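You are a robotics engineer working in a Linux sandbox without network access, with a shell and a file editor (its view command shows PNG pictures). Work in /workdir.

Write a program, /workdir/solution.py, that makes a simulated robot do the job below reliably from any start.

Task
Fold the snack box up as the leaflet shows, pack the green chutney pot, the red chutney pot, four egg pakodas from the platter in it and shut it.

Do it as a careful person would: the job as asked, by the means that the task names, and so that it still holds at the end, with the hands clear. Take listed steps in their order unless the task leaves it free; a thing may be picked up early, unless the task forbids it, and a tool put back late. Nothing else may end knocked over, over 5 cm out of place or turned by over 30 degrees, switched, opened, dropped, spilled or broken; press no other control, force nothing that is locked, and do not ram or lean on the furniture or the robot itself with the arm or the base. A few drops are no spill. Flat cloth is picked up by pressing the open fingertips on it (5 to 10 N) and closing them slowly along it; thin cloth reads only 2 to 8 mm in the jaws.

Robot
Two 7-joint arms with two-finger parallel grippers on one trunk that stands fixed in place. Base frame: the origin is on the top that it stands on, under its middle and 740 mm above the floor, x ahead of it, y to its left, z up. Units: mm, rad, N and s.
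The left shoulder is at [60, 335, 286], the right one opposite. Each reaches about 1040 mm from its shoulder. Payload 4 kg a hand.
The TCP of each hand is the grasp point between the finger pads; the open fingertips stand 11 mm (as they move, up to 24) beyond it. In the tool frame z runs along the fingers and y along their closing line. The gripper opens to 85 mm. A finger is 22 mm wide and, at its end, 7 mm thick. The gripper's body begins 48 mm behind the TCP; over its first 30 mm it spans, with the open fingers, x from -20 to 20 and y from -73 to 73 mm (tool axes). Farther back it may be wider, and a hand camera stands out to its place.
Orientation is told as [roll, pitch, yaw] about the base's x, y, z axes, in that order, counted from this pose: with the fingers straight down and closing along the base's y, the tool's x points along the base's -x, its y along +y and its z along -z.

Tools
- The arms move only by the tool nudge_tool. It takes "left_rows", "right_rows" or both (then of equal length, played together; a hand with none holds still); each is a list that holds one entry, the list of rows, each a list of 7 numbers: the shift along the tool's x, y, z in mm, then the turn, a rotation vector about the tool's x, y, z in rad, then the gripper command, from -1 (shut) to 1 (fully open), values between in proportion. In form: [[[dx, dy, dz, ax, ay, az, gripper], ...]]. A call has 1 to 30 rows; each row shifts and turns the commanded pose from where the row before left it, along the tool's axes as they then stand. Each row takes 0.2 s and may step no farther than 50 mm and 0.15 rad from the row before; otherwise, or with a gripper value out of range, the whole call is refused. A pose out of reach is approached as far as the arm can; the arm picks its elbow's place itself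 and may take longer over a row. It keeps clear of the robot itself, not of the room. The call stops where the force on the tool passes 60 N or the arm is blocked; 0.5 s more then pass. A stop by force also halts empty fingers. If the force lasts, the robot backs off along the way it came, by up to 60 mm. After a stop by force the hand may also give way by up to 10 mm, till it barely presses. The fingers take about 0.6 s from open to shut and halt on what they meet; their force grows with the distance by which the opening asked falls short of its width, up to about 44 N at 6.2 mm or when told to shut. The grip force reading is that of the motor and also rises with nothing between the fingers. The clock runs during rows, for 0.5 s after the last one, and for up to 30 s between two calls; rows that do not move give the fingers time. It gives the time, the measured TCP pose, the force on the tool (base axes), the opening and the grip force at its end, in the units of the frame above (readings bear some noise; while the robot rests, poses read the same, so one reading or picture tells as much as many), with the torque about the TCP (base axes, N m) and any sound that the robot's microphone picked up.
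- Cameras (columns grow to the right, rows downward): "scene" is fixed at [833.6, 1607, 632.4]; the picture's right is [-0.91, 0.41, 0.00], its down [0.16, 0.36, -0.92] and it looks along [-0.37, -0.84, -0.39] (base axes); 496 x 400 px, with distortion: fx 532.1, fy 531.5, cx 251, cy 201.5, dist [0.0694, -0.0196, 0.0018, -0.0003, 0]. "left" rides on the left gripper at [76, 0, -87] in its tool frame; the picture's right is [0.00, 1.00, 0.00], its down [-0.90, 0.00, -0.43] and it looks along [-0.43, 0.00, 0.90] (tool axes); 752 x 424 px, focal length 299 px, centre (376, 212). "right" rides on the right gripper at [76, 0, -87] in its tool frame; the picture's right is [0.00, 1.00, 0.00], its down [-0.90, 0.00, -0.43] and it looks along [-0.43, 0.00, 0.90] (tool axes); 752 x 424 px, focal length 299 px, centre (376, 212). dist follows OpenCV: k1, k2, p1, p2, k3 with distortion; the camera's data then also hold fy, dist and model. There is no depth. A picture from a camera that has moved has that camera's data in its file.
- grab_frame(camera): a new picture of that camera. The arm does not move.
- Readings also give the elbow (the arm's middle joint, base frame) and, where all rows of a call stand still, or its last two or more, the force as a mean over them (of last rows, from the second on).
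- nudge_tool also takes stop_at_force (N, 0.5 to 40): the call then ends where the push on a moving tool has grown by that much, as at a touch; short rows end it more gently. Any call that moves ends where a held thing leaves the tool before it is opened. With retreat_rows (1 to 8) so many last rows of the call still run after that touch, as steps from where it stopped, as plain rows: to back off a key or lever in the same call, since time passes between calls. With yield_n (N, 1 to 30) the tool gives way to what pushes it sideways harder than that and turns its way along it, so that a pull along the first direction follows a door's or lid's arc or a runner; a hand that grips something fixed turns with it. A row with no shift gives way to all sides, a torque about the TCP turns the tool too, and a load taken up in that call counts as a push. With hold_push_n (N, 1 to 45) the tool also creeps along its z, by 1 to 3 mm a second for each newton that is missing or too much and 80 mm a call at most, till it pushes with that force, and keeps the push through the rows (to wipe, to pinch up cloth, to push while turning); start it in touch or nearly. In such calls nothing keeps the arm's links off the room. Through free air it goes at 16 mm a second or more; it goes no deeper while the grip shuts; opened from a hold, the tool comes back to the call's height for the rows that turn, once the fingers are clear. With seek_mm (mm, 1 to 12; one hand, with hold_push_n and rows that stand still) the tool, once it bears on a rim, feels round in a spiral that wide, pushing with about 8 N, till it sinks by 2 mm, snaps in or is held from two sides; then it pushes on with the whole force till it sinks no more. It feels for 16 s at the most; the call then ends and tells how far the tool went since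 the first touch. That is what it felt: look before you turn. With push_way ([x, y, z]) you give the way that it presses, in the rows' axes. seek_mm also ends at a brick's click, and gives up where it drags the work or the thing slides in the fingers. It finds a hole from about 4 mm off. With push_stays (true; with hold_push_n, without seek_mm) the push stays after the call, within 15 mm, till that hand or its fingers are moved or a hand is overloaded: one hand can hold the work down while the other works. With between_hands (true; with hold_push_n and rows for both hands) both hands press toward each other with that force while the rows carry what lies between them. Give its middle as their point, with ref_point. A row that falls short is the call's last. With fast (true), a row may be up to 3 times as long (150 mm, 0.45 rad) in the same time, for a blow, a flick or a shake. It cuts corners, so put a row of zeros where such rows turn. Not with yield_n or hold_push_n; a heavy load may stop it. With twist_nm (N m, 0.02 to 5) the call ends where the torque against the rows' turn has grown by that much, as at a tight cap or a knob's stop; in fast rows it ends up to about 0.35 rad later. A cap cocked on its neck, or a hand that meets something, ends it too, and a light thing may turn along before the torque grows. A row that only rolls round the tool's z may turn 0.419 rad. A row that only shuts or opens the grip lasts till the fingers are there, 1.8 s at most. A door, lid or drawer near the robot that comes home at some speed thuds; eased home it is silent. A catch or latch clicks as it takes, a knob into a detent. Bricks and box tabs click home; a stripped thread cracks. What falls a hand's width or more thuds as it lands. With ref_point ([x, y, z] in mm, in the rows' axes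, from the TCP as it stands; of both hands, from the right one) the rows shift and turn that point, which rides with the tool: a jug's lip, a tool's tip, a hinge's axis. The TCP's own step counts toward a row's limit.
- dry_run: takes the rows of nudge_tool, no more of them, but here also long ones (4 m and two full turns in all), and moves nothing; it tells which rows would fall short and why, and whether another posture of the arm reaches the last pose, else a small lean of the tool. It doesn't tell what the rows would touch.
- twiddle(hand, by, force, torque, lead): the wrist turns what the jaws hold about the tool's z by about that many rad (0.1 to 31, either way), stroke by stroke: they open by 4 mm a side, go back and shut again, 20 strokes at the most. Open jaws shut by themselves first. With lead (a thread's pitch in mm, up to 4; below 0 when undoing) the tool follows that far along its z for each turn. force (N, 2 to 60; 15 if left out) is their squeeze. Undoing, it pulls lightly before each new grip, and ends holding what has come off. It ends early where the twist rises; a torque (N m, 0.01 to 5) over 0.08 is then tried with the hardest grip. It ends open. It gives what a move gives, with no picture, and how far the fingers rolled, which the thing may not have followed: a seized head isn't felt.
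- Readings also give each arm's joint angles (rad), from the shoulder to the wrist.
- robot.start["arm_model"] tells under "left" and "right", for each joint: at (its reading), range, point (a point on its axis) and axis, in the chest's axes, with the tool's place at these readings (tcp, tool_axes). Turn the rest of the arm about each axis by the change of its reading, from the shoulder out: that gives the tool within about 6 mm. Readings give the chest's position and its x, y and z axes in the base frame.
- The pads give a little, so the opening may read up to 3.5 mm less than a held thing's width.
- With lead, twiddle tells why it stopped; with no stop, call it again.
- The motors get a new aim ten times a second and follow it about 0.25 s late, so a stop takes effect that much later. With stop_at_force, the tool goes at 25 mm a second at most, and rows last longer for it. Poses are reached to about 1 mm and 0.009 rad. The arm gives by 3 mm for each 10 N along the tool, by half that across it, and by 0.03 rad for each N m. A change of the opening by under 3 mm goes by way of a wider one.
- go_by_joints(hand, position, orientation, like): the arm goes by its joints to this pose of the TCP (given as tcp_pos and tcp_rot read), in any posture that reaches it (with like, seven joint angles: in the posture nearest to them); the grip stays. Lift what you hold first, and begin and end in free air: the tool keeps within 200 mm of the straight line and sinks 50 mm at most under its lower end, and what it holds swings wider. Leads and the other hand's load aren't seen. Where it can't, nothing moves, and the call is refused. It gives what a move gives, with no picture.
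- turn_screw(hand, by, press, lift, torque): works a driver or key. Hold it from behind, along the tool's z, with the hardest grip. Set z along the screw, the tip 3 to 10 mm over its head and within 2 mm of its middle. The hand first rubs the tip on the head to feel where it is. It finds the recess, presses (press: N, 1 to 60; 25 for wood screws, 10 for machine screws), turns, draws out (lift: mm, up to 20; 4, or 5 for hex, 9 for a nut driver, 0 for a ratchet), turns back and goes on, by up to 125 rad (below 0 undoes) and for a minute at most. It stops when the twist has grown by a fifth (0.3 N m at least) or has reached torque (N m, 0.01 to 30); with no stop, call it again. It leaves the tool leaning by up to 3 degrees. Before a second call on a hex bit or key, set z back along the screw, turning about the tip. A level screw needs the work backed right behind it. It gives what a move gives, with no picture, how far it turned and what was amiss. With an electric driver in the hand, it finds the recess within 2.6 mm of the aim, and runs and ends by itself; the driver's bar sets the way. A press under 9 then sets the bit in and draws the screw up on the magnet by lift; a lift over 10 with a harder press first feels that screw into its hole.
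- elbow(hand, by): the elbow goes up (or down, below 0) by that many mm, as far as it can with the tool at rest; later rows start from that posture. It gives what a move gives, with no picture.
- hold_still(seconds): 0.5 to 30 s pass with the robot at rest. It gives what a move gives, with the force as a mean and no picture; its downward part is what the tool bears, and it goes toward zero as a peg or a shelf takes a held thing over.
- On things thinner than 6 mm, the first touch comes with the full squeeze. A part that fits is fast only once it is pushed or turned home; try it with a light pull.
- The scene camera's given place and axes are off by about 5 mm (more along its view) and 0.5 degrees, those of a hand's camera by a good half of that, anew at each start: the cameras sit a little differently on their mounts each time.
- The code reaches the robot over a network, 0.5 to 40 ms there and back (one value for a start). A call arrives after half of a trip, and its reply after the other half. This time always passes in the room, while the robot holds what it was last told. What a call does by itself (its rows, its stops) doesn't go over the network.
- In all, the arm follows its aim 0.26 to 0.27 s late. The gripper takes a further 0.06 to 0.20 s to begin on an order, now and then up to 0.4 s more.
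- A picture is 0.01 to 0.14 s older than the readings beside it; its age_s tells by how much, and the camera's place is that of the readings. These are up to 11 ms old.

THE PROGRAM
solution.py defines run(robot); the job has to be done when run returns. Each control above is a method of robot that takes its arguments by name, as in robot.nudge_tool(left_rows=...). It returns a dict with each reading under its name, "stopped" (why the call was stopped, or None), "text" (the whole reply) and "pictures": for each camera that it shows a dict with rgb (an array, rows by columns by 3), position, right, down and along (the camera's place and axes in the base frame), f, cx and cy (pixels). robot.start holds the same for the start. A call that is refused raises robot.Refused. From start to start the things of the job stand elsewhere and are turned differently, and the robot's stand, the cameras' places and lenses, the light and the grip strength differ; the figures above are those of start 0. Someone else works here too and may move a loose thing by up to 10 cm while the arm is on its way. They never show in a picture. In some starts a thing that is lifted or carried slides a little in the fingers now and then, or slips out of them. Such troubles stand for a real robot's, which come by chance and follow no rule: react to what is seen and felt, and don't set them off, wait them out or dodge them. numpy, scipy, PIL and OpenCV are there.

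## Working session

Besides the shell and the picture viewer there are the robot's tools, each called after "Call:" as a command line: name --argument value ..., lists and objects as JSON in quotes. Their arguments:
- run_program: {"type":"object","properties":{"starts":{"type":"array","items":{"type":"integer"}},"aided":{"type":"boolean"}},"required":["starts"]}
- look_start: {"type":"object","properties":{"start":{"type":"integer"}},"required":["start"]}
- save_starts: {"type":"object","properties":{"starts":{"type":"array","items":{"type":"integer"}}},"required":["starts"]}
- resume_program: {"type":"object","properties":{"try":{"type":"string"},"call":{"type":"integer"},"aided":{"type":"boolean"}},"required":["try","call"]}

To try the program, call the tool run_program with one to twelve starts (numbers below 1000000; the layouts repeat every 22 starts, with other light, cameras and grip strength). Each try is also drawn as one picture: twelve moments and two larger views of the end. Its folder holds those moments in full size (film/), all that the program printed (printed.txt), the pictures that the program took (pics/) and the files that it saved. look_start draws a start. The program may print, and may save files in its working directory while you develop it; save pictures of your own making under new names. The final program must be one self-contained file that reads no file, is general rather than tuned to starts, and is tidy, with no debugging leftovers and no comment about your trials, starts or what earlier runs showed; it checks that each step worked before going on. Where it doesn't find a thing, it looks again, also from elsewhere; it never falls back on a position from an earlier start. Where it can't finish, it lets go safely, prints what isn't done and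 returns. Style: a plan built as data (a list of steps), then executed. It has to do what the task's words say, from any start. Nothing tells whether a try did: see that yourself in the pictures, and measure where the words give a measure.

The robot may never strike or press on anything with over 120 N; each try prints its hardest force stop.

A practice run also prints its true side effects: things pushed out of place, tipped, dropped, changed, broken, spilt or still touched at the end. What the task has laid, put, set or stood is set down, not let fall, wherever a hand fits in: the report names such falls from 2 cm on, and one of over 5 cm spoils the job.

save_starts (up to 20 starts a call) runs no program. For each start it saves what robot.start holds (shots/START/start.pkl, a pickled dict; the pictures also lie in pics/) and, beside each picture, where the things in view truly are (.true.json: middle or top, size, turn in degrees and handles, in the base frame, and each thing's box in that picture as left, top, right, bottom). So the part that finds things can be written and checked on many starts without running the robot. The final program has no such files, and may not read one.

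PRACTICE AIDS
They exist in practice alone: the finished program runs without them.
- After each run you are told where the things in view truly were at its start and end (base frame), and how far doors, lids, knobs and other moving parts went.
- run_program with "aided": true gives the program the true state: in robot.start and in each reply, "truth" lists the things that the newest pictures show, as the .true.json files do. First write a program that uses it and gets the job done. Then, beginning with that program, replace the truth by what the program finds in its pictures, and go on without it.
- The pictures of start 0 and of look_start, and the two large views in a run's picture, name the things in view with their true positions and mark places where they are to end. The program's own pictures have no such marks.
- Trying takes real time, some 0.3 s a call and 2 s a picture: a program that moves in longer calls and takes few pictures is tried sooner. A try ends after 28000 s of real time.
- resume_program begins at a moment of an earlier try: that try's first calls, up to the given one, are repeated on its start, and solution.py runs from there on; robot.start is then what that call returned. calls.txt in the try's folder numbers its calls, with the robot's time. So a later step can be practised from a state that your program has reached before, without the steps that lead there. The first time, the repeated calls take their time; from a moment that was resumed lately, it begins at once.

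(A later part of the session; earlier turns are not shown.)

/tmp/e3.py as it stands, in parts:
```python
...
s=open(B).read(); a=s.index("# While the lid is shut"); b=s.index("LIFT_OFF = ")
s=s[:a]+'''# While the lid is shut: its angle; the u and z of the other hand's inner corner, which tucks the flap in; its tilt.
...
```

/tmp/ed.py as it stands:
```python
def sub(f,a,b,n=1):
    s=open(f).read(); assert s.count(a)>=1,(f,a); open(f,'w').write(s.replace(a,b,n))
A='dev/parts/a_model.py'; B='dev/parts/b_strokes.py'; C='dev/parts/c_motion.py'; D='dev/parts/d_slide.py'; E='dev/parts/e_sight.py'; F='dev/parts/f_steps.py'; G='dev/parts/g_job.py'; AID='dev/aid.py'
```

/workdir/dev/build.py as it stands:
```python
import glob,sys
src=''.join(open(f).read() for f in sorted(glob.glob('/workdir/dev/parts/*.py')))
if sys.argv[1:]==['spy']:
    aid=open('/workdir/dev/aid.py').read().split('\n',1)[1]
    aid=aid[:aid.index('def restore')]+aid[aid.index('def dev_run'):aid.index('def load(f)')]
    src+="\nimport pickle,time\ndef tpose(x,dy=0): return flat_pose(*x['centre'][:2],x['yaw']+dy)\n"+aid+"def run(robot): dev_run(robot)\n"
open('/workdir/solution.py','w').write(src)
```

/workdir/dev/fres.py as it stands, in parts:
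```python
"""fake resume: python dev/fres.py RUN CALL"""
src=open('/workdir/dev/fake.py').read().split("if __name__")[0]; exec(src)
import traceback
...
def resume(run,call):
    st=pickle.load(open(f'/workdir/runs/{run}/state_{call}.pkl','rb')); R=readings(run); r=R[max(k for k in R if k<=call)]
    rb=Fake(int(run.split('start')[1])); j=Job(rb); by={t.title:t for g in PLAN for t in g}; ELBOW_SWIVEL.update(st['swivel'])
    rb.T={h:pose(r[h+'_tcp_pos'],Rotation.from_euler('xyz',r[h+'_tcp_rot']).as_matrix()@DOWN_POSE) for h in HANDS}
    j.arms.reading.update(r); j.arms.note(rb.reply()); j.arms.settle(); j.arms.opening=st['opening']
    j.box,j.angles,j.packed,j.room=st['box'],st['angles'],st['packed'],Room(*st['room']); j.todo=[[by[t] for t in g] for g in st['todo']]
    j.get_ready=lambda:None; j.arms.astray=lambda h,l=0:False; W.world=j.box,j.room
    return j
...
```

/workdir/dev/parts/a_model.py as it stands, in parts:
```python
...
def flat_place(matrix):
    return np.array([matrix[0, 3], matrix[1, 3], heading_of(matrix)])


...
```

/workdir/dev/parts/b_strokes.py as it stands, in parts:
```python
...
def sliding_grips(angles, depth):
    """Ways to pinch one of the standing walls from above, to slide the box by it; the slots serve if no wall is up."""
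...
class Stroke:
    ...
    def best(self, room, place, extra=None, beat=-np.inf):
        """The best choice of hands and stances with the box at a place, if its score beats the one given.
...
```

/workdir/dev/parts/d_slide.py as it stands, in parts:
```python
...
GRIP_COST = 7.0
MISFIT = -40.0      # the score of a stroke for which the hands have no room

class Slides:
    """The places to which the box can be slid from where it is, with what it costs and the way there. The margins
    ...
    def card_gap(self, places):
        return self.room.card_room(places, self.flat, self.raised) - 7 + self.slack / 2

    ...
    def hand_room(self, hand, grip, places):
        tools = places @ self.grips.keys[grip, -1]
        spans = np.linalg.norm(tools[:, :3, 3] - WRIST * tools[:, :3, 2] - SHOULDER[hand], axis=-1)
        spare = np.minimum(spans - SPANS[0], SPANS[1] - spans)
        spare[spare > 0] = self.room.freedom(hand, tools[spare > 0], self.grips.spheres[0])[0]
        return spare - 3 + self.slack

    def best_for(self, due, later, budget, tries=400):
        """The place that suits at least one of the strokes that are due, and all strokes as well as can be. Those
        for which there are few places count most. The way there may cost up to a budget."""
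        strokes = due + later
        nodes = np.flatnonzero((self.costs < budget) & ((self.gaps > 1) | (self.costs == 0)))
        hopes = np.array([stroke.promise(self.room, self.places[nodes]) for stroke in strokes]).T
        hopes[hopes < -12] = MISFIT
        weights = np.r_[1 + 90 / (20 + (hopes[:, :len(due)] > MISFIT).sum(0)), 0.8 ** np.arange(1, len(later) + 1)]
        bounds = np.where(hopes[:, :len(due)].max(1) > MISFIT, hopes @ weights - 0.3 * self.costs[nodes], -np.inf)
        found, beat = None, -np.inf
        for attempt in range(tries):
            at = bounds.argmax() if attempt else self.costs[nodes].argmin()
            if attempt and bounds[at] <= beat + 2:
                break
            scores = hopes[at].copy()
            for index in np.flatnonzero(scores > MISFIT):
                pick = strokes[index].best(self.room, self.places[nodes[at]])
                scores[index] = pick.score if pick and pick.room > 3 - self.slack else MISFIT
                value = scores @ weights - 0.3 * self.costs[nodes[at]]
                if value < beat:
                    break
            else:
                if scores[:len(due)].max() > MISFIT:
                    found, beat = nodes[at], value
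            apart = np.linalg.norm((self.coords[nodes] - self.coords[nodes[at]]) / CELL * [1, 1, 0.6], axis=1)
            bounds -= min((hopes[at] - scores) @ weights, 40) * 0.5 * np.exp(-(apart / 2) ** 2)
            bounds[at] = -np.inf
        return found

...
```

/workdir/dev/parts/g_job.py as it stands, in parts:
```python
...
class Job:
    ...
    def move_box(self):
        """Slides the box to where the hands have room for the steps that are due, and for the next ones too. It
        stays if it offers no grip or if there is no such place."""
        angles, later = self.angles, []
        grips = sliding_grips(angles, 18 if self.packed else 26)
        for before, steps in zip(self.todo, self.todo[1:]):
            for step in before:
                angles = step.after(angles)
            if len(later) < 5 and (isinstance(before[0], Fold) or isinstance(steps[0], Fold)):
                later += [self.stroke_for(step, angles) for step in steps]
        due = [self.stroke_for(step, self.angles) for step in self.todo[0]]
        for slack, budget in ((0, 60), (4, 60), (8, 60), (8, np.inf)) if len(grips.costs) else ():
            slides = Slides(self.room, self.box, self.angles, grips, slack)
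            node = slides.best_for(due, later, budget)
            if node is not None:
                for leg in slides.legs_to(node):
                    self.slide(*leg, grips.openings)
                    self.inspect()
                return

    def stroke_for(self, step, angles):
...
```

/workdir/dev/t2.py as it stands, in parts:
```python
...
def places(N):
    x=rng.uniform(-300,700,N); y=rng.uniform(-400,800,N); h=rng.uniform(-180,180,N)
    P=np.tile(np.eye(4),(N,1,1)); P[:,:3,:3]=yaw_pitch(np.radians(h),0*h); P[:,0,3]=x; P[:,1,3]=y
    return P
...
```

```bash
cd /workdir; cat > /tmp/d53.py <<'E'
exec(open('/workdir/dev/fres.py').read().split("if __name__")[0].replace('.split("'+'if __name__'+'")','') if 0 else open('/workdir/dev/fres.py').read().rsplit("if __name__",1)[0])
j=resume('082_start53',75)
print(flat_place(j.box),j.angles,[s.title for s in j.todo[0]], 'platter',flat_place(j.room.platter),'leaf',flat_place(j.room.leaflet))
print(j.room.table.round(2))
grips=sliding_grips(j.angles,26); print(len(grips.costs))
due=[j.stroke_for(s,j.angles) for s in j.todo[0]]
for slack in (0,8,16):
    t=time.time(); s=Slides(j.room,j.box,j.angles,grips,slack)
    ok=np.isfinite(s.costs); print(slack,'gap here',s.card_gap(j.box),'reachable',ok.sum(),'of',len(ok), s.coords[ok].min(0).round(),s.coords[ok].max(0).round(),[round(float(s.hand_room(h,g,j.box[None])[0])) for h,g in s.holds])
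    n=s.best_for(due,[],np.inf); print(n, None if n is None else (s.coords[n],s.costs[n]), time.time()-t,flush=True)
E
OMP_NUM_THREADS=1 timeout 170 python /tmp/d53.py 2>&1 | tail -20 | cut -c1-260
```

```text
[ 111.5 -162.6   62.1] {'left wall': np.float64(92.4177728466792), 'left front ear': np.float64(-37.53440989908486), 'left back ear': np.float64(-35.65413668966467)} ['raise the right wall'] platter [112.5 160.5 -99. ] leaf [ 406.5 -195.  -103.5]
[[    1.      0.   -665.1]
 [    0.      1.   -389.6]
 [   -1.      0.   -102.9]
 [   -0.     -1.  -1362.4]
 [    1.     -0.2  -630.8]]
12
0 gap here 9.497618993626752 reachable 171 of 8916 [ -29. -203.   44.] [ 171. -143.  110.] [14, -15, -64, -64, 45, 16, 72, 55, -22, -22, 42, 42, -103, -103, -190, -190, 2, -31, -30, -30, -148, -148, 48, -28]
None None 1.71331787109375
8 gap here 13.497618993626752 reachable 215 of 9707 [ -29. -203.   38.] [ 191. -123.  116.] [22, -7, -56, -56, 53, 24, 80, 63, -14, -14, 50, 50, -95, -95, -182, -182, 10, -23, -22, -22, -140, -140, 56, -20]
None None 1.4548592567443848
16 gap here 17.49761899362675 reachable 4038 of 10572 [-109. -543. -148.] [ 451. -103.  272.] [30, 1, -48, -48, 61, 32, 88, 71, -6, -6, 58, 58, -87, -87, -174, -174, 18, -15, -14, -14, -132, -132, 64, -12]
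9248 (array([ 131.5, -182.6,   50.1]), np.float64(9.142397389867796)) 1.6373538970947266
```

```bash
cd /workdir; cat > /tmp/d53.py <<'E'
exec(open('/workdir/dev/fres.py').read().rsplit("if __name__",1)[0])
for run,call in (('082_start53',33),('082_start75',31),('082_start67',36)):
    j=resume(run,call)
    print(run,flat_place(j.box).round(), 'platter',flat_place(j.room.platter).round(),'leaf',flat_place(j.room.leaflet).round(),j.room.table[:,2].round())
    grips=sliding_grips(j.angles,26)
    due=[j.stroke_for(s,j.angles) for s in j.todo[0]]
    for slack in (0,4,8,16,24):
        t=time.time(); s=Slides(j.room,j.box,j.angles,grips,slack)
        ok=np.isfinite(s.costs); print(slack,'gap here',round(s.card_gap(j.box)),'reachable',ok.sum(),(s.costs<60).sum(),'of',len(ok), s.coords[ok].min(0).round(),s.coords[ok].max(0).round(),end=' ')
        n=s.best_for(due,[],np.inf,60); print(None if n is None else (s.coords[n].round(),round(s.costs[n]),[(lambda p:p and round(p.room))(d.best(j.room,s.places[n])) for d in due]), round(time.time()-t),flush=True)
E
OMP_NUM_THREADS=1 timeout 270 python /tmp/d53.py 2>&1 | tail -20 | cut -c1-260
```

```text
082_start53 [  77. -162.   95.] platter [112. 160. -99.] leaf [ 406. -195. -104.] [ -665.  -390.  -103. -1362.  -631.]
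0 gap here 17 reachable 1802 535 of 10673 [-103. -542.  -37.] [ 357. -122.  305.] (array([ 117., -542.,  269.]), 84, [20, 13]) 3
4 gap here 19 reachable 2077 651 of 11074 [-103. -542.  -67.] [ 357. -122.  305.] (array([ 157., -542.,  281.]), 75, [22, 6]) 3
8 gap here 21 reachable 2276 746 of 11361 [-103. -542.  -67.] [ 357. -122.  305.] (array([ 157., -542.,  275.]), 69, [22, 18]) 3
16 gap here 25 reachable 4003 2725 of 12168 [-103. -542. -115.] [ 377. -102.  305.] (array([ 157., -542.,  275.]), 54, [22, 18]) 4
24 gap here 29 reachable 4706 3727 of 12988 [-103. -542. -115.] [ 417. -102.  305.] (array([ 117., -202.,   53.]), 12, [18, 16]) 3
082_start75 [  77. -163.   95.] platter [111. 164.  80.] leaf [ 408. -192. -104.] [ -665.  -389.  -103. -1363.  -632.]
0 gap here 17 reachable 1850 541 of 10767 [-103. -543.  -37.] [ 357. -123.  305.] (array([ 137., -543.,  275.]), 85, [22, 6]) 3
4 gap here 19 reachable 2105 658 of 11149 [-103. -543.  -67.] [ 377. -123.  305.] (array([ 157., -543.,  281.]), 75, [22, 5]) 3
8 gap here 21 reachable 3387 752 of 11471 [-103. -543. -115.] [ 377. -123.  305.] (array([ 157., -543.,  275.]), 68, [22, 19]) 3
16 gap here 25 reachable 4100 2771 of 12278 [-103. -543. -115.] [ 417. -103.  305.] (array([ 177., -543.,   95.]), 55, [15, 22]) 3
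24 gap here 29 reachable 4822 3814 of 13122 [-103. -543. -115.] [ 417. -103.  305.] (array([ 117., -203.,   53.]), 12, [18, 16]) 3
082_start67 [164. 112. -96.] platter [ 123. -184.  -90.] leaf [-184.  174.   92.] [ -235. -1218.  -509.  -354.  -369.]
0 gap here -2 reachable 109 109 of 3171 [  64.  112. -222.] [164. 212. -60.] None 1
4 gap here 0 reachable 118 118 of 3196 [  64.  112. -222.] [164. 212. -60.] None 1
8 gap here 2 reachable 144 129 of 3448 [  64.  112. -222.] [164. 492.  -6.] None 1
16 gap here 6 reachable 191 167 of 3832 [  24.   92. -222.] [164. 492.  -6.] None 1
24 gap here 10 reachable 355 202 of 4368 [ -36.   92. -282.] [184. 492.  -6.] (array([  44.,  472., -252.]), 134, [None, 14]) 1
```

```bash
cd /workdir; cat > /tmp/e3.py <<'E'
exec(open('/tmp/ed.py').read())
sub(G,"""        for slack, budget in ((0, 60), (4, 60), (8, 60), (8, np.inf)) if len(grips.costs) else ():
""","""        for slack, budget in LEEWAYS if len(grips.costs) else ():
""")
sub(D,"""MISFIT = -40.0 ""","""LEEWAYS = ((0, 120), (4, 120), (8, 120), (8, np.inf), (16, np.inf), (24, np.inf))      # slack and budget, in turn
MISFIT = -40.0 """)
sub(D,"return spare - 3 + self.slack","return spare - 3 + min(self.slack, 9)")
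sub(D,"pick.room > 3 - self.slack else","pick.room > max(3 - self.slack, -5) else")
E
python /tmp/e3.py; sed -i 's/def do2(step): do(step); out.append(\(.*\))$/def do2(step): do(step); out.append(\1); print(out[-1],end=" ",flush=True)/; s/\(def sl2.*\)$/\1; print(out[-1],end=" ",flush=True)/' dev/fres.py; grep -n "build\|parts" dev/fake.py | head -3 | cut -c1-200
(OMP_NUM_THREADS=1 timeout 240 python dev/fres.py 082_start53:33 > /tmp/o53 2>&1 &); OMP_NUM_THREADS=1 timeout 240 python dev/fres.py 082_start67:36 > /tmp/o67 2>&1; sleep 1; cut -c1-900 /tmp/o53 /tmp/o67
```

```text
[L117,-162,59] lw [L117,-182,47] rw lfe [L177,-202,71] rfe iw fw fw [L197,-62,65] rbe [L117,-142,-31] lbe [L137,-142,23] [L-63,-202,107] [R-83,-162,179] crease the left wing: there is no free way for the hands
lw crease the right wing: there is no free way for the hands
rw crease the lid's flap: there is no free way for the hands
lf [R-83,-242,-151] get set: there is no free way for the hands
get set: there is no free way for the hands
[R197,-562,11] [R197,-562,53] bw p p p p p p l ok cpu 208s [L117,-162,59] lw [L117,-182,47] rw lfe [L177,-202,71] rfe iw fw fw [L197,-62,65] rbe [L117,-142,-31] lbe [L137,-142,23] [L-63,-202,107] [R-83,-162,179] lw rw lf [R-83,-242,-151] [R197,-562,11] [R197,-562,53] bw p p p p p p l
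raise the left wall: the hands have no room there
lw [R124,192,138] [L-36,472,-60] rw [L4,612,144] [L4,552,138] rfe [L-56,552,-156] lfe iw [L-16,472,120] fw 
```

```bash
cd /workdir; cat > /tmp/e4.py <<'E'
exec(open('/tmp/ed.py').read())
sub(D,"""        bounds = np.where(hopes[:, :len(due)].max(1) > MISFIT, hopes @ weights - 0.3 * self.costs[nodes], -np.inf)
""","""        costs = 0.3 * self.costs[nodes] + 90 * (abs(self.coords[nodes, :2]) < CRAMPED).all(1)
        bounds = np.where(hopes[:, :len(due)].max(1) > MISFIT, hopes @ weights - costs, -np.inf)
""")
sub(D,"value = scores @ weights - 0.3 * self.costs[nodes[at]]","value = scores @ weights - costs[at]")
sub(D,"""MISFIT = -40.0 ""","""CRAMPED = (230, 330)    # x and y within which the box is hemmed in by the robot's stand
MISFIT = -40.0 """)
E
python /tmp/e4.py; grep -o "@[0-9]* [a-z]*[^|]*" runs/081_start48/printed.txt | grep -E "cal|move" | cut -c1-40 | tr '\n' ' '
(OMP_NUM_THREADS=1 timeout 150 python dev/fres.py 082_start53:33 > /tmp/o53 2>&1 &); OMP_NUM_THREADS=1 timeout 150 python dev/fres.py 082_start75:31 > /tmp/o67 2>&1; sleep 1; cut -c1-500 /tmp/o53 /tmp/o67
```

```text
@39 cal 2 3:   @69 move 165,-169,67:   @138 move 222,-89,79:   @268 move 191,33,89:   [L-63,-202,137] [R-103,-182,179] [L-83,-262,-133] 
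[L-63,-203,137] [R-103,-183,179] [L-83,-263,-133] 
```

```bash
cd /workdir; cat > /tmp/e5.py <<'E'
exec(open('/tmp/ed.py').read())
sub(D,"""        costs = 0.3 * self.costs[nodes] + 90 * (abs(self.coords[nodes, :2]) < CRAMPED).all(1)
""","""        costs = 0.3 * self.costs[nodes]
""")
sub(D,"""CRAMPED = (230, 330)    # x and y within which the box is hemmed in by the robot's stand
""","")
sub(D,"((0, 120), (4, 120), (8, 120), (8, np.inf), (16, np.inf), (24, np.inf))      #","((0, 60), (4, 60), (8, 60), (8, np.inf), (16, np.inf), (24, np.inf))     #")
E
python /tmp/e5.py; awk 'length>120' dev/parts/*.py; python dev/build.py; wc solution.py; sed -n 1,40p solution.py; grep -n -i "print(\|open(\|pickle\|truth\|debug\|TODO \|trial\|start [0-9]" solution.py; python -m pyflakes solution.py 2>&1 | head; sed -n '/^def side_wall/,/^# ------/p' solution.py | head -60
```

```text
  2508  15610 128162 solution.py
"""Folds the snack box, packs two chutney pots and four pakodas in it and shuts it.

Lengths are in mm and angles in degrees unless a name says otherwise. The box frame has its origin under the
middle of the box's floor, u toward the front wall, v toward the right wall and z up.
"""
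import re
from contextlib import suppress
from dataclasses import dataclass, field, replace
from functools import lru_cache, partial
from itertools import groupby, product

import cv2
import numpy as np
from scipy import ndimage, optimize, sparse
from scipy.sparse import csgraph
from scipy.spatial import ConvexHull
from scipy.spatial.transform import Rotation

HANDS = ('left', 'right')
U, V, UP = np.eye(3)


class Trouble(Exception):
    """A step could not be done."""


class Stuck(Trouble):
    """Hands could not get to or past some poses."""

    def __init__(self, reason, tools):
        super().__init__(reason)
        self.tools = tools


def other(hand):
    return 'right' if hand == 'left' else 'left'


def sin(deg):
    return np.sin(np.radians(deg))
1567:    trials = [(abs(trial[name] - angles.get(name, 0)), trial) for trial in swept_angles(angles, name)]
1568:    return max([(0, angles)] + [trial for trial in trials if trial[0] < span],
1569:               key=lambda trial: edge_score(views, box, trial[1]) - min(trial[0] / 4, 4))[1]
1734:        rivals = [rival for rival in states + [(place, trial) for trial in swept_angles(angles, name)[::2]]
1985:        self.todo = [list(steps) for steps in PLAN]
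2491:                print(f'{step.title if step else "get set"}: {trouble}')
2504:        print('The box is folded, packed and shut.')
2508:        print(f'Stopped, since {trouble}. Not done:', '; '.join(step.title for steps in job.todo for step in steps))
python3.13: No module named pyflakes
def side_wall(side):
    ears = {f'{side} {end} ear': -44 for end in ('front', 'back')}
    return Fold(f'raise the {side} wall', f'{side} wall', partial(fold_stroke, until=163, dwell=8), 'perform',
                84, 96, ears, tuple(ears))


def ear(side, end):
    return Fold(f'turn the {side} {end} ear in', f'{side} {end} ear', ear_stroke, 'perform',
                60 if end == 'front' else 76, 80,
                {f'{side} wall': 89})


def wing(side):
    return Fold(f'crease the {side} wing', f'{side} wing', partial(fold_stroke, until=155, dwell=8), 'perform',
                84, 88)


# The steps of one entry may be done in any order.
PLAN = [
    [side_wall('left'), side_wall('right')],
    [ear('left', 'front'), ear('right', 'front')],
    [Fold('crease the inner wall', 'inner wall', partial(fold_stroke, until=160, dwell=0), 'perform', 66, 81)],
    [Fold('raise the front wall', 'front wall', front_stroke, 'perform', 40, 54)],
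    [Fold('roll the inner wall down till its tabs click', 'front wall', lock_stroke, 'lock', 82, 90,
          LOCKED | {'left wall': 89, 'right wall': 89},
          mishaps=({'front wall': 53, 'wall top': 45, 'inner wall': 74},))],
    [ear('left', 'back'), ear('right', 'back')],
    [wing('left'), wing('right'),
     Fold("crease the lid's flap", 'lid flap', partial(fold_stroke, until=100, dwell=4), 'perform', 42, 54)],
    [Fold('raise the back wall', 'back wall', raise_stroke, 'perform', 18, 30, {'lid': -3}, ('lid',),
          ({'back wall': 13, 'lid': 34},))],
    [Pack('pack the green chutney pot', 'green', 0)],
    [Pack('pack the red chutney pot', 'red', 1)],
    *([Pack(f'pack egg pakoda {count} of 4', 'pakoda', 1 + count)] for count in (1, 2, 3, 4)),
    [Fold('shut the lid with its flaps inside', 'lid', shut_stroke, 'shut', 86, 91,
          {name: 90 for name in PANELS if PANELS[name].parent} | LOCKED, ('back wall', 'lid flap'),
          tuple({'back wall': wall, 'lid': lid, 'lid flap': flap}
                for wall, lid, flap in ((20, 45, 54), (55, 30, 54), (88, 40, 45), (88, 55, 0), (88, 72, 0))),
          felt=20)],
]


# ---------------------------------------------------------------- the job
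```

```bash
cd /workdir; (OMP_NUM_THREADS=1 timeout 200 python dev/fake.py 15 > /tmp/o1 2>&1 &); OMP_NUM_THREADS=1 timeout 200 python dev/fake.py 14 > /tmp/o2 2>&1; sleep 8; cut -c1-400 /tmp/o1 /tmp/o2
```

```text
14 ok sim 587s calls 314 pics 141 cpu 81s [L295,461,50] rw lw [L335,381,38] rfe [L235,441,-46] lfe iw fw fw [L235,281,-112] rbe [L275,321,38] lbe [L235,301,-112] lf rw lw bw [L295,541,-58] p p p p p p l
```

```bash
cd /workdir; sleep 5; cut -c1-400 /tmp/o1; sed -i 's/    trials = \[(abs(trial\[name\] - angles.get(name, 0)), trial) for trial in swept_angles(angles, name)\]/    options = [(abs(option[name] - angles.get(name, 0)), option) for option in swept_angles(angles, name)]/; s/\[trial for trial in trials if trial\[0\] < span\]/[option for option in options if option[0] < span]/; s/key=lambda trial: edge_score(views, box, trial\[1\]) - min(trial\[0\] \/ 4, 4))/key=lambda option: edge_score(views, box, option[1]) - min(option[0] \/ 4, 4))/; s/\[(place, trial) for trial in swept_angles/[(place, swept) for swept in swept_angles/' dev/parts/e_sight.py; grep -n "trial" dev/parts/*.py; grep -n -A3 "for swept in" dev/parts/e_sight.py; grep -n "def swept" dev/parts/*.py
```

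```text
528:        rivals = [rival for rival in states + [(place, swept) for swept in swept_angles(angles, name)[::2]]
529-                  if abs(rival[1].get(name, 0) - angles.get(name, 0)) > 20]
530-        if edge_score(views, place, angles) < max(edge_score(views, *rival) for rival in rivals) + 2:
531-            return None
dev/parts/e_sight.py:353:def swept_angles(angles, name):
dev/parts/f_steps.py:15:def swept(name, states):
```

```bash
cd /workdir; sed -i 's/\[(place, swept) for swept in swept_angles/[(place, option) for option in swept_angles/' dev/parts/e_sight.py; sleep 20; cut -c1-400 /tmp/o1; awk 'length>120' dev/parts/*.py; python dev/build.py; python -c "
import ast;s=open('solution.py').read();ast.parse(s);exec(compile(s,'s','exec'),{'__name__':'x'});print('ok')"; pgrep -f fake.py; cp -r dev/parts dev/old/parts_083
```

```text
15 ok sim 641s calls 336 pics 141 cpu 113s [L258,440,-45] rw lw lfe [L318,400,57] rfe iw fw [L278,340,33] fw [L238,200,-111] rbe [L318,400,57] lbe [L238,200,-117] lf lw rw bw [L298,480,-111] p p p p p p l
ok
```

Call:
run_program --starts '[100,101,102,103,104,105,106,107,108,109,110,111]' --aided false

```text
start 100: the program ran to its end; ended at 845 s after 538 calls; force stops 0; side effects: none; picture: runs/083_start100/film.png
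truly, at the start (base frame, mm): snack box middle [277.0, 338.0, 2.0], turned 139.0 degrees; green chutney pot middle [511.0, 537.0, 26.0], turned 149.0 degrees; red chutney pot middle [444.0, 577.0, 26.0], turned 149.0 degrees; egg pakoda middle [525.0, 715.0, 25.0], turned 39.0 degrees; egg pakoda middle [554.0, 610.0, 25.0], turned 109.0 degrees; egg pakoda middle [592.0, 675.0, 25.0], turned -31.0 degrees; egg pakoda middle [486.0, 649.0, 25.0], turned 179.0 degrees; platter middle [517.0, 624.0, 6.0], turned 149.0 degrees; snack box inner wall middle [394.0, 471.0, 2.0], turned to -0.0 degrees (shut 90.0, open 0.0); snack box wall top middle [374.0, 449.0, 2.0], turned to -0.0 degrees (shut 90.0, open 0.0); snack box right front ear middle [269.0, 500.0, 2.0], turned to -0.0 degrees (shut 90.0, open 0.0); snack box front wall middle [355.0, 427.0, 2.0], turned to -0.0 degrees (shut 90.0, open 0.0); snack box leaflet middle [403.0, 57.0, 133.0], turned -143.0 degrees; snack box left front ear middle [439.0, 352.0, 2.0], turned to -0.0 degrees (shut 90.0, open 0.0); snack box right side middle [192.0, 412.0, 2.0], turned to 0.0 degrees (shut 90.0, open 0.0)
truly, at the end (base frame, mm): snack box middle [555.0, 351.0, 2.0], turned 81.0 degrees; green chutney pot middle [511.0, 537.0, 26.0], turned 149.0 degrees; snack box inside top [553.0, 351.0, 3.0], turned 81.0 degrees; red chutney pot middle [444.0, 577.0, 26.0], turned 149.0 degrees; egg pakoda middle [525.0, 715.0, 25.0], turned 39.0 degrees; egg pakoda middle [554.0, 610.0, 25.0], turned 109.0 degrees; egg pakoda middle [592.0, 675.0, 25.0], turned -31.0 degrees; egg pakoda middle [486.0, 649.0, 25.0], turned 179.0 degrees; platter middle [517.0, 624.0, 6.0], turned 149.0 degrees; snack box right side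 middle [568.0, 437.0, 28.0], turned to 88.7 degrees (shut 90.0, open 0.0); snack box right back ear middle [473.0, 422.0, 29.0], turned to 83.9 degrees (shut 90.0, open 0.0); snack box right lid wing middle [370.0, 462.0, 97.0], turned to 90.8 degrees (shut 90.0, open 0.0); snack box back wall middle [442.0, 368.0, 15.0], turned to 31.5 degrees (shut 90.0, open 0.0); snack box lid middle [349.0, 382.0, 78.0], turned to 2.8 degrees (shut 90.0, open 0.0); snack box wall top middle [643.0, 338.0, 55.0], turned to 81.3 degrees (shut 90.0, open 0.0); snack box inner wall middle [639.0, 338.0, 29.0], turned to 97.8 degrees (shut 90.0, open 0.0)
truly, parts that move: snack box inner wall turns from 90 (shut) to 0 (open) degrees: -0 at the start, -0 to 148.2 on the way, 97.8 at the end; snack box wall top turns from 90 (shut) to 0 (open) degrees: -0 at the start, -0.4 to 89.9 on the way, 81.3 at the end; snack box right front ear turns from 90 (shut) to 0 (open) degrees: -0 at the start, -59 to 141.6 on the way, 89.6 at the end; snack box front wall turns from 90 (shut) to 0 (open) degrees: -0 at the start, -0.1 to 92.3 on the way, 89.5 at the end; snack box left front ear turns from 90 (shut) to 0 (open) degrees: -0 at the start, -75.3 to 142.8 on the way, 89.6 at the end; snack box right side turns from 90 (shut) to 0 (open) degrees: 0 at the start, 0 to 154.9 on the way, 88.7 at the end; snack box left back ear turns from 90 (shut) to 0 (open) degrees: 0 at the start, -75.3 to 142.7 on the way, 84.4 at the end; snack box left lid wing turns from 90 (shut) to 0 (open) degrees: 0 at the start, 0 to 146.6 on the way, 86.6 at the end
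turn the right front ear in: the right front ear stands at 1 degrees
pack the green chutney pot: the food is not where it was
pack the green chutney pot: the food is not where it was
pack the green chutney pot: the food is not where it was
pack the green chutney pot: the food is not where it was
pack the green chutney pot: the food is not where it was
pack the green chutney pot: the food is not where it was
pack the green chutney pot: the food is not where it was
pack the green chutney pot: the food is not where it was
pack the green chutney pot: the food is not where it was
pack the green chutney pot: the food is not where it was
pack the green chutney pot: the food is not where it was
pack the green chutney pot: the food is not where it was
pack the green chutney pot: the food is not where it was
Stopped, since too many attempts have failed. Not done: pack the green chutney pot; pack the red chutney pot; pack egg pakoda 1 of 4; pack egg pakoda 2 of 4; pack egg pakoda 3 of 4; pack egg pakoda 4 of 4; shut the lid with its flaps inside

start 101: the program ran to its end; ended at 1174 s after 788 calls; force stops 0; side effects: none; picture: runs/083_start101/film.png
truly, at the start (base frame, mm): snack box middle [234.0, 454.0, 2.0], turned 109.0 degrees; green chutney pot middle [474.0, 651.0, 26.0], turned 65.0 degrees; snack box inside top [232.0, 453.0, 3.0], turned 109.0 degrees; red chutney pot middle [507.0, 721.0, 26.0], turned 65.0 degrees; egg pakoda middle [549.0, 615.0, 25.0], turned 25.0 degrees; egg pakoda middle [583.0, 685.0, 25.0], turned 95.0 degrees; egg pakoda middle [652.0, 653.0, 25.0], turned -45.0 degrees; egg pakoda middle [618.0, 582.0, 25.0], turned -115.0 degrees; snack box wall top middle [374.0, 502.0, 2.0], turned to -0.0 degrees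 (shut 90.0, open 0.0); snack box inner wall middle [402.0, 512.0, 2.0], turned to -0.0 degrees (shut 90.0, open 0.0); snack box front wall middle [346.0, 492.0, 2.0], turned to -0.0 degrees (shut 90.0, open 0.0); snack box left front ear middle [382.0, 385.0, 2.0], turned to -0.0 degrees (shut 90.0, open 0.0); snack box right front ear middle [308.0, 599.0, 2.0], turned to -0.0 degrees (shut 90.0, open 0.0); snack box left side middle [271.0, 347.0, 2.0], turned to -0.0 degrees (shut 90.0, open 0.0); snack box right side middle [197.0, 561.0, 2.0], turned to 0.0 degrees (shut 90.0, open 0.0); platter middle [561.0, 653.0, 6.0], turned 65.0 degrees
truly, at the end (base frame, mm): snack box middle [347.0, 495.0, 2.0], turned 17.0 degrees; snack box inside top [347.0, 497.0, 3.0], turned 17.0 degrees; snack box leaflet middle [437.0, 116.0, 133.0], turned -123.0 degrees; snack box lid middle [346.0, 500.0, 51.0], turned to 92.3 degrees (shut 90.0, open 0.0); snack box wall top middle [374.0, 411.0, 55.0], turned to 77.8 degrees (shut 90.0, open 0.0); snack box front wall middle [375.0, 408.0, 28.0], turned to 89.6 degrees (shut 90.0, open 0.0); snack box right lid wing middle [425.0, 522.0, 30.0], turned to 89.8 degrees (shut 90.0, open 0.0); snack box inner wall middle [373.0, 414.0, 30.0], turned to 101.3 degrees (shut 90.0, open 0.0); snack box right side middle [430.0, 521.0, 28.0], turned to 89.5 degrees (shut 90.0, open 0.0); snack box lid flap middle [372.0, 418.0, 26.0], turned to 87.9 degrees (shut 90.0, open 0.0); snack box back wall middle [320.0, 583.0, 28.0], turned to 89.9 degrees (shut 90.0, open 0.0); snack box left lid wing middle [268.0, 473.0, 30.0], turned to 88.1 degrees (shut 90.0, open 0.0); snack box left side middle [265.0, 469.0, 28.0], turned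 to 89.5 degrees (shut 90.0, open 0.0); platter middle [561.0, 653.0, 6.0], turned 65.0 degrees
truly, parts that move: snack box wall top turns from 90 (shut) to 0 (open) degrees: -0 at the start, -1.7 to 90.1 on the way, 77.8 at the end; snack box inner wall turns from 90 (shut) to 0 (open) degrees: -0 at the start, -0 to 150.2 on the way, 101.3 at the end; snack box front wall turns from 90 (shut) to 0 (open) degrees: -0 at the start, -0 to 94.6 on the way, 89.6 at the end; snack box left front ear turns from 90 (shut) to 0 (open) degrees: -0 at the start, -68.6 to 142.6 on the way, 89.9 at the end; snack box right front ear turns from 90 (shut) to 0 (open) degrees: -0 at the start, -78.8 to 145.8 on the way, 89.6 at the end; snack box left side turns from 90 (shut) to 0 (open) degrees: -0 at the start, -0 to 159.5 on the way, 89.5 at the end; snack box right side turns from 90 (shut) to 0 (open) degrees: 0 at the start, 0 to 161.1 on the way, 89.5 at the end; snack box left back ear turns from 90 (shut) to 0 (open) degrees: 0 at the start, -73.8 to 141.3 on the way, 83.4 at the end
pack egg pakoda 3 of 4: the food is not where it was
pack egg pakoda 3 of 4: the food is not where it was
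pack egg pakoda 3 of 4: the food is not where it was
pack egg pakoda 4 of 4: the food is not where it was
pack egg pakoda 4 of 4: the food is not where it was
pack egg pakoda 4 of 4: the food is not where it was
pack egg pakoda 4 of 4: the food is not where it was
pack egg pakoda 4 of 4: the food is not where it was
pack egg pakoda 4 of 4: the food is not where it was
pack egg pakoda 4 of 4: the food is not where it was
The box is folded, packed and shut.

start 102: the program ran to its end; ended at 1035 s after 647 calls; force stops 0; side effects: none; picture: runs/083_start102/film.png
truly, at the start (base frame, mm): snack box middle [255.0, 401.0, 2.0], turned 140.0 degrees; green chutney pot middle [500.0, 635.0, 26.0], turned 48.0 degrees; snack box inside top [253.0, 400.0, 3.0], turned 140.0 degrees; red chutney pot middle [552.0, 693.0, 26.0], turned 48.0 degrees; egg pakoda middle [671.0, 586.0, 25.0], turned -62.0 degrees; egg pakoda middle [615.0, 637.0, 25.0], turned 78.0 degrees; egg pakoda middle [619.0, 528.0, 25.0], turned -132.0 degrees; egg pakoda middle [563.0, 579.0, 25.0], turned 8.0 degrees; snack box inner wall middle [368.0, 538.0, 2.0], turned to -0.0 degrees (shut 90.0, open 0.0); snack box wall top middle [349.0, 515.0, 2.0], turned to -0.0 degrees (shut 90.0, open 0.0); snack box left front ear middle [417.0, 419.0, 2.0], turned to -0.0 degrees (shut 90.0, open 0.0); snack box front wall middle [330.0, 492.0, 2.0], turned to -0.0 degrees (shut 90.0, open 0.0); platter middle [584.0, 612.0, 6.0], turned 48.0 degrees; snack box right front ear middle [243.0, 564.0, 2.0], turned to -0.0 degrees (shut 90.0, open 0.0); snack box left side middle [342.0, 329.0, 2.0], turned to 0.0 degrees (shut 90.0, open 0.0); snack box leaflet middle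 [391.0, 127.0, 133.0], turned -131.0 degrees
truly, at the end (base frame, mm): snack box middle [321.0, 510.0, 2.0], turned 10.0 degrees; snack box inside top [320.0, 512.0, 3.0], turned 10.0 degrees; snack box leaflet middle [391.0, 127.0, 133.0], turned -131.0 degrees; snack box lid middle [320.0, 515.0, 52.0], turned to 91.6 degrees (shut 90.0, open 0.0); snack box wall top middle [336.0, 423.0, 55.0], turned to 79.9 degrees (shut 90.0, open 0.0); snack box right lid wing middle [402.0, 527.0, 31.0], turned to 88.5 degrees (shut 90.0, open 0.0); snack box front wall middle [337.0, 420.0, 28.0], turned to 89.6 degrees (shut 90.0, open 0.0); snack box right side middle [406.0, 526.0, 28.0], turned to 89.4 degrees (shut 90.0, open 0.0); snack box inner wall middle [335.0, 427.0, 30.0], turned to 99.2 degrees (shut 90.0, open 0.0); snack box lid flap middle [335.0, 430.0, 28.0], turned to 88.6 degrees (shut 90.0, open 0.0); snack box back wall middle [305.0, 601.0, 28.0], turned to 90.0 degrees (shut 90.0, open 0.0); snack box left lid wing middle [239.0, 498.0, 31.0], turned to 88.0 degrees (shut 90.0, open 0.0); snack box left side middle [235.0, 495.0, 28.0], turned to 89.4 degrees (shut 90.0, open 0.0); platter middle [584.0, 612.0, 6.0], turned 48.0 degrees
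truly, parts that move: snack box inner wall turns from 90 (shut) to 0 (open) degrees: -0 at the start, -0 to 148.7 on the way, 99.2 at the end; snack box wall top turns from 90 (shut) to 0 (open) degrees: -0 at the start, -0 to 81.6 on the way, 79.9 at the end; snack box left front ear turns from 90 (shut) to 0 (open) degrees: -0 at the start, -74.8 to 142.5 on the way, 89.7 at the end; snack box front wall turns from 90 (shut) to 0 (open) degrees: -0 at the start, -0.1 to 91.7 on the way, 89.6 at the end; snack box right front ear turns from 90 (shut) to 0 (open) degrees: -0 at the start, -71.6 to 141.9 on the way, 89.6 at the end; snack box left side turns from 90 (shut) to 0 (open) degrees: 0 at the start, 0 to 160 on the way, 89.4 at the end; snack box right side turns from 90 (shut) to 0 (open) degrees: 0 at the start, 0 to 158.8 on the way, 89.4 at the end; snack box left lid wing turns from 90 (shut) to 0 (open) degrees: 0 at the start, 0 to 151.3 on the way, 88 at the end
raise the left wall: the hands have no room there
get set: the arm stopped: stopped in row 14 (left hand): the held thing left the tool; the commanded pose is now the measured one
The box is folded, packed and shut.

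start 103: the program ran to its end; ended at 1156 s after 672 calls; force stops 0; side effects: none; picture: runs/083_start103/film.png
truly, at the start (base frame, mm): snack box middle [278.0, 340.0, 2.0], turned 153.0 degrees; green chutney pot middle [704.0, 455.0, 26.0], turned -121.0 degrees; snack box inside top [277.0, 338.0, 3.0], turned 153.0 degrees; red chutney pot middle [664.0, 388.0, 26.0], turned -121.0 degrees; egg pakoda middle [567.0, 538.0, 25.0], turned 59.0 degrees; egg pakoda middle [632.0, 498.0, 25.0], turned -161.0 degrees; egg pakoda middle [592.0, 432.0, 25.0], turned -91.0 degrees; egg pakoda middle [527.0, 471.0, 25.0], turned 129.0 degrees; snack box inner wall middle [358.0, 498.0, 2.0], turned to -0.0 degrees (shut 90.0, open 0.0); snack box wall top middle [345.0, 472.0, 2.0], turned to -0.0 degrees (shut 90.0, open 0.0); snack box front wall middle [331.0, 445.0, 2.0], turned to -0.0 degrees (shut 90.0, open 0.0); snack box left front ear middle [432.0, 393.0, 2.0], turned to -0.0 degrees (shut 90.0, open 0.0); snack box leaflet middle [401.0, 65.0, 133.0], turned -121.0 degrees; snack box right front ear middle [230.0, 496.0, 2.0], turned to -0.0 degrees (shut 90.0, open 0.0); platter middle [617.0, 462.0, 6.0], turned -121.0 degrees; snack box left lid wing middle [263.0, 84.0, 2.0], turned to 0.0 degrees (shut 90.0, open 0.0)
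truly, at the end (base frame, mm): snack box inside top [318.0, 441.0, 3.0], turned -32.0 degrees; snack box lid middle [319.0, 443.0, 52.0], turned to 91.7 degrees (shut 90.0, open 0.0); snack box right lid wing middle [388.0, 398.0, 31.0], turned to 88.0 degrees (shut 90.0, open 0.0); snack box right side middle [391.0, 394.0, 28.0], turned to 89.4 degrees (shut 90.0, open 0.0); snack box wall top middle [270.0, 364.0, 55.0], turned to 81.9 degrees (shut 90.0, open 0.0); snack box back wall middle [365.0, 517.0, 28.0], turned to 90.0 degrees (shut 90.0, open 0.0); snack box inner wall middle [272.0, 367.0, 29.0], turned to 97.3 degrees (shut 90.0, open 0.0); snack box lid flap middle [274.0, 370.0, 27.0], turned to 88.5 degrees (shut 90.0, open 0.0); snack box front wall middle [269.0, 361.0, 28.0], turned to 89.5 degrees (shut 90.0, open 0.0); snack box left lid wing middle [250.0, 483.0, 31.0], turned to 95.6 degrees (shut 90.0, open 0.0); snack box left side middle [243.0, 484.0, 28.0], turned to 89.4 degrees (shut 90.0, open 0.0); snack box leaflet middle [405.0, 56.0, 133.0], turned -123.0 degrees; platter middle [617.0, 462.0, 6.0], turned -121.0 degrees
truly, parts that move: snack box inner wall turns from 90 (shut) to 0 (open) degrees: -0 at the start, -0 to 147.3 on the way, 97.3 at the end; snack box wall top turns from 90 (shut) to 0 (open) degrees: -0 at the start, -0 to 91 on the way, 81.9 at the end; snack box front wall turns from 90 (shut) to 0 (open) degrees: -0 at the start, -0 to 94.8 on the way, 89.5 at the end; snack box left front ear turns from 90 (shut) to 0 (open) degrees: -0 at the start, -34.1 to 141.4 on the way, 89.8 at the end; snack box right front ear turns from 90 (shut) to 0 (open) degrees: -0 at the start, -76.7 to 145.5 on the way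, 89.6 at the end; snack box left lid wing turns from 90 (shut) to 0 (open) degrees: 0 at the start, 0 to 160 on the way, 95.6 at the end; snack box left side turns from 90 (shut) to 0 (open) degrees: 0 at the start, 0 to 150.2 on the way, 89.4 at the end; snack box left back ear turns from 90 (shut) to 0 (open) degrees: 0 at the start, -21.3 to 142.4 on the way, 84.5 at the end
raise the left wall: the hands have no room there
roll the inner wall down till its tabs click: the fingers have caught the inner wall by its edge
crease the left wing: the left wing stands at 83 degrees
The box is folded, packed and shut.

start 104: the program ran to its end; ended at 1021 s after 632 calls; force stops 2, the hardest at 69 N; side effects: none; picture: runs/083_start104/film.png
truly, at the start (base frame, mm): snack box middle [262.0, 417.0, 2.0], turned 145.0 degrees; green chutney pot middle [603.0, 601.0, 26.0], turned -30.0 degrees; snack box inside top [261.0, 416.0, 3.0], turned 145.0 degrees; red chutney pot middle [670.0, 562.0, 26.0], turned -30.0 degrees; egg pakoda middle [561.0, 529.0, 25.0], turned -70.0 degrees; egg pakoda middle [590.0, 424.0, 25.0], turned -140.0 degrees; egg pakoda middle [628.0, 489.0, 25.0], turned 0.0 degrees; egg pakoda middle [522.0, 463.0, 25.0], turned 150.0 degrees; snack box inner wall middle [363.0, 564.0, 2.0], turned to -0.0 degrees (shut 90.0, open 0.0); snack box wall top middle [346.0, 540.0, 2.0], turned to -0.0 degrees (shut 90.0, open 0.0); snack box front wall middle [329.0, 515.0, 2.0], turned to -0.0 degrees (shut 90.0, open 0.0); snack box left front ear middle [422.0, 450.0, 2.0], turned to -0.0 degrees (shut 90.0, open 0.0); platter middle [597.0, 514.0, 6.0], turned -30.0 degrees; snack box right front ear middle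 [235.0, 578.0, 2.0], turned to -0.0 degrees (shut 90.0, open 0.0); snack box left side middle [355.0, 353.0, 2.0], turned to 0.0 degrees (shut 90.0, open 0.0); snack box right side middle [169.0, 482.0, 2.0], turned to 0.0 degrees (shut 90.0, open 0.0)
truly, at the end (base frame, mm): snack box inside top [318.0, 452.0, 3.0], turned -26.0 degrees; snack box lid middle [320.0, 456.0, 51.0], turned to 92.8 degrees (shut 90.0, open 0.0); snack box right lid wing middle [393.0, 418.0, 31.0], turned to 89.9 degrees (shut 90.0, open 0.0); snack box right side middle [396.0, 413.0, 28.0], turned to 89.5 degrees (shut 90.0, open 0.0); snack box wall top middle [279.0, 371.0, 55.0], turned to 80.4 degrees (shut 90.0, open 0.0); snack box inner wall middle [281.0, 374.0, 30.0], turned to 98.8 degrees (shut 90.0, open 0.0); snack box lid flap middle [283.0, 378.0, 26.0], turned to 87.3 degrees (shut 90.0, open 0.0); snack box back wall middle [357.0, 534.0, 28.0], turned to 89.2 degrees (shut 90.0, open 0.0); snack box front wall middle [278.0, 368.0, 28.0], turned to 89.6 degrees (shut 90.0, open 0.0); snack box left lid wing middle [245.0, 489.0, 31.0], turned to 89.6 degrees (shut 90.0, open 0.0); snack box leaflet middle [406.0, 81.0, 133.0], turned -128.0 degrees; snack box left side middle [239.0, 488.0, 28.0], turned to 89.5 degrees (shut 90.0, open 0.0); platter middle [605.0, 544.0, 6.0], turned -38.0 degrees
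truly, parts that move: snack box inner wall turns from 90 (shut) to 0 (open) degrees: -0 at the start, -0 to 153.3 on the way, 98.8 at the end; snack box wall top turns from 90 (shut) to 0 (open) degrees: -0 at the start, -0 to 84.6 on the way, 80.4 at the end; snack box front wall turns from 90 (shut) to 0 (open) degrees: -0 at the start, -0 to 96 on the way, 89.6 at the end; snack box left front ear turns from 90 (shut) to 0 (open) degrees: -0 at the start, -43.2 to 142.1 on the way, 89.9 at the end; snack box right front ear turns from 90 (shut) to 0 (open) degrees: -0 at the start, -70.4 to 154 on the way, 89.6 at the end; snack box left side turns from 90 (shut) to 0 (open) degrees: 0 at the start, 0 to 151.9 on the way, 89.5 at the end; snack box right side turns from 90 (shut) to 0 (open) degrees: 0 at the start, 0 to 158.4 on the way, 89.5 at the end; snack box left lid wing turns from 90 (shut) to 0 (open) degrees: 0 at the start, 0 to 151.3 on the way, 89.6 at the end
roll the inner wall down till its tabs click: the arm stopped: stopped in row 12 (left hand): the force on the tool passed its limit at 69 N (the readings are from after the stop); the commanded pose is now the measured one
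roll the inner wall down till its tabs click: the arm stopped: stopped in row 16 (left hand): the force on the tool passed its limit at 60 N (the readings are from after the stop); the commanded pose is now the measured one
turn the left back ear in: the left back ear stands at 74 degrees
The box is folded, packed and shut.

start 105: the program ran to its end; ended at 1012 s after 596 calls; force stops 1, the hardest at 60 N; side effects: none; picture: runs/083_start105/film.png
truly, at the start (base frame, mm): snack box middle [265.0, 382.0, 2.0], turned 141.0 degrees; green chutney pot middle [504.0, 630.0, 26.0], turned 38.0 degrees; snack box inside top [264.0, 381.0, 3.0], turned 141.0 degrees; red chutney pot middle [565.0, 678.0, 26.0], turned 38.0 degrees; egg pakoda middle [556.0, 564.0, 25.0], turned -2.0 degrees; egg pakoda middle [664.0, 552.0, 25.0], turned -72.0 degrees; egg pakoda middle [617.0, 612.0, 25.0], turned 68.0 degrees; egg pakoda middle [603.0, 504.0, 25.0], turned -142.0 degrees; snack box inner wall middle [378.0, 519.0, 2.0], turned to -0.0 degrees (shut 90.0, open 0.0); platter middle [583.0, 593.0, 6.0], turned 38.0 degrees; snack box wall top middle [359.0, 497.0, 2.0], turned to -0.0 degrees (shut 90.0, open 0.0); snack box front wall middle [340.0, 473.0, 2.0], turned to -0.0 degrees (shut 90.0, open 0.0); snack box left front ear middle [427.0, 401.0, 2.0], turned to -0.0 degrees (shut 90.0, open 0.0); snack box right front ear middle [252.0, 545.0, 2.0], turned to -0.0 degrees (shut 90.0, open 0.0); snack box left side middle [352.0, 310.0, 2.0], turned to 0.0 degrees (shut 90.0, open 0.0); snack box leaflet middle [427.0, 74.0, 133.0], turned -127.0 degrees
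truly, at the end (base frame, mm): snack box inside top [302.0, 298.0, 3.0], turned -20.0 degrees; snack box lid middle [303.0, 302.0, 51.0], turned to 92.2 degrees (shut 90.0, open 0.0); snack box wall top middle [271.0, 214.0, 55.0], turned to 77.8 degrees (shut 90.0, open 0.0); snack box left lid wing middle [225.0, 328.0, 30.0], turned to 88.1 degrees (shut 90.0, open 0.0); snack box left side middle [220.0, 327.0, 28.0], turned to 89.5 degrees (shut 90.0, open 0.0); snack box inner wall middle [272.0, 217.0, 30.0], turned to 101.2 degrees (shut 90.0, open 0.0); snack box lid flap middle [273.0, 221.0, 26.0], turned to 88.0 degrees (shut 90.0, open 0.0); snack box front wall middle [270.0, 211.0, 28.0], turned to 89.6 degrees (shut 90.0, open 0.0); snack box back wall middle [334.0, 383.0, 28.0], turned to 90.0 degrees (shut 90.0, open 0.0); snack box right lid wing middle [380.0, 270.0, 30.0], turned to 89.2 degrees (shut 90.0, open 0.0); snack box right side middle [383.0, 267.0, 28.0], turned to 89.5 degrees (shut 90.0, open 0.0); platter middle [582.0, 592.0, 6.0], turned 38.0 degrees; snack box leaflet middle [427.0, 73.0, 133.0], turned -127.0 degrees
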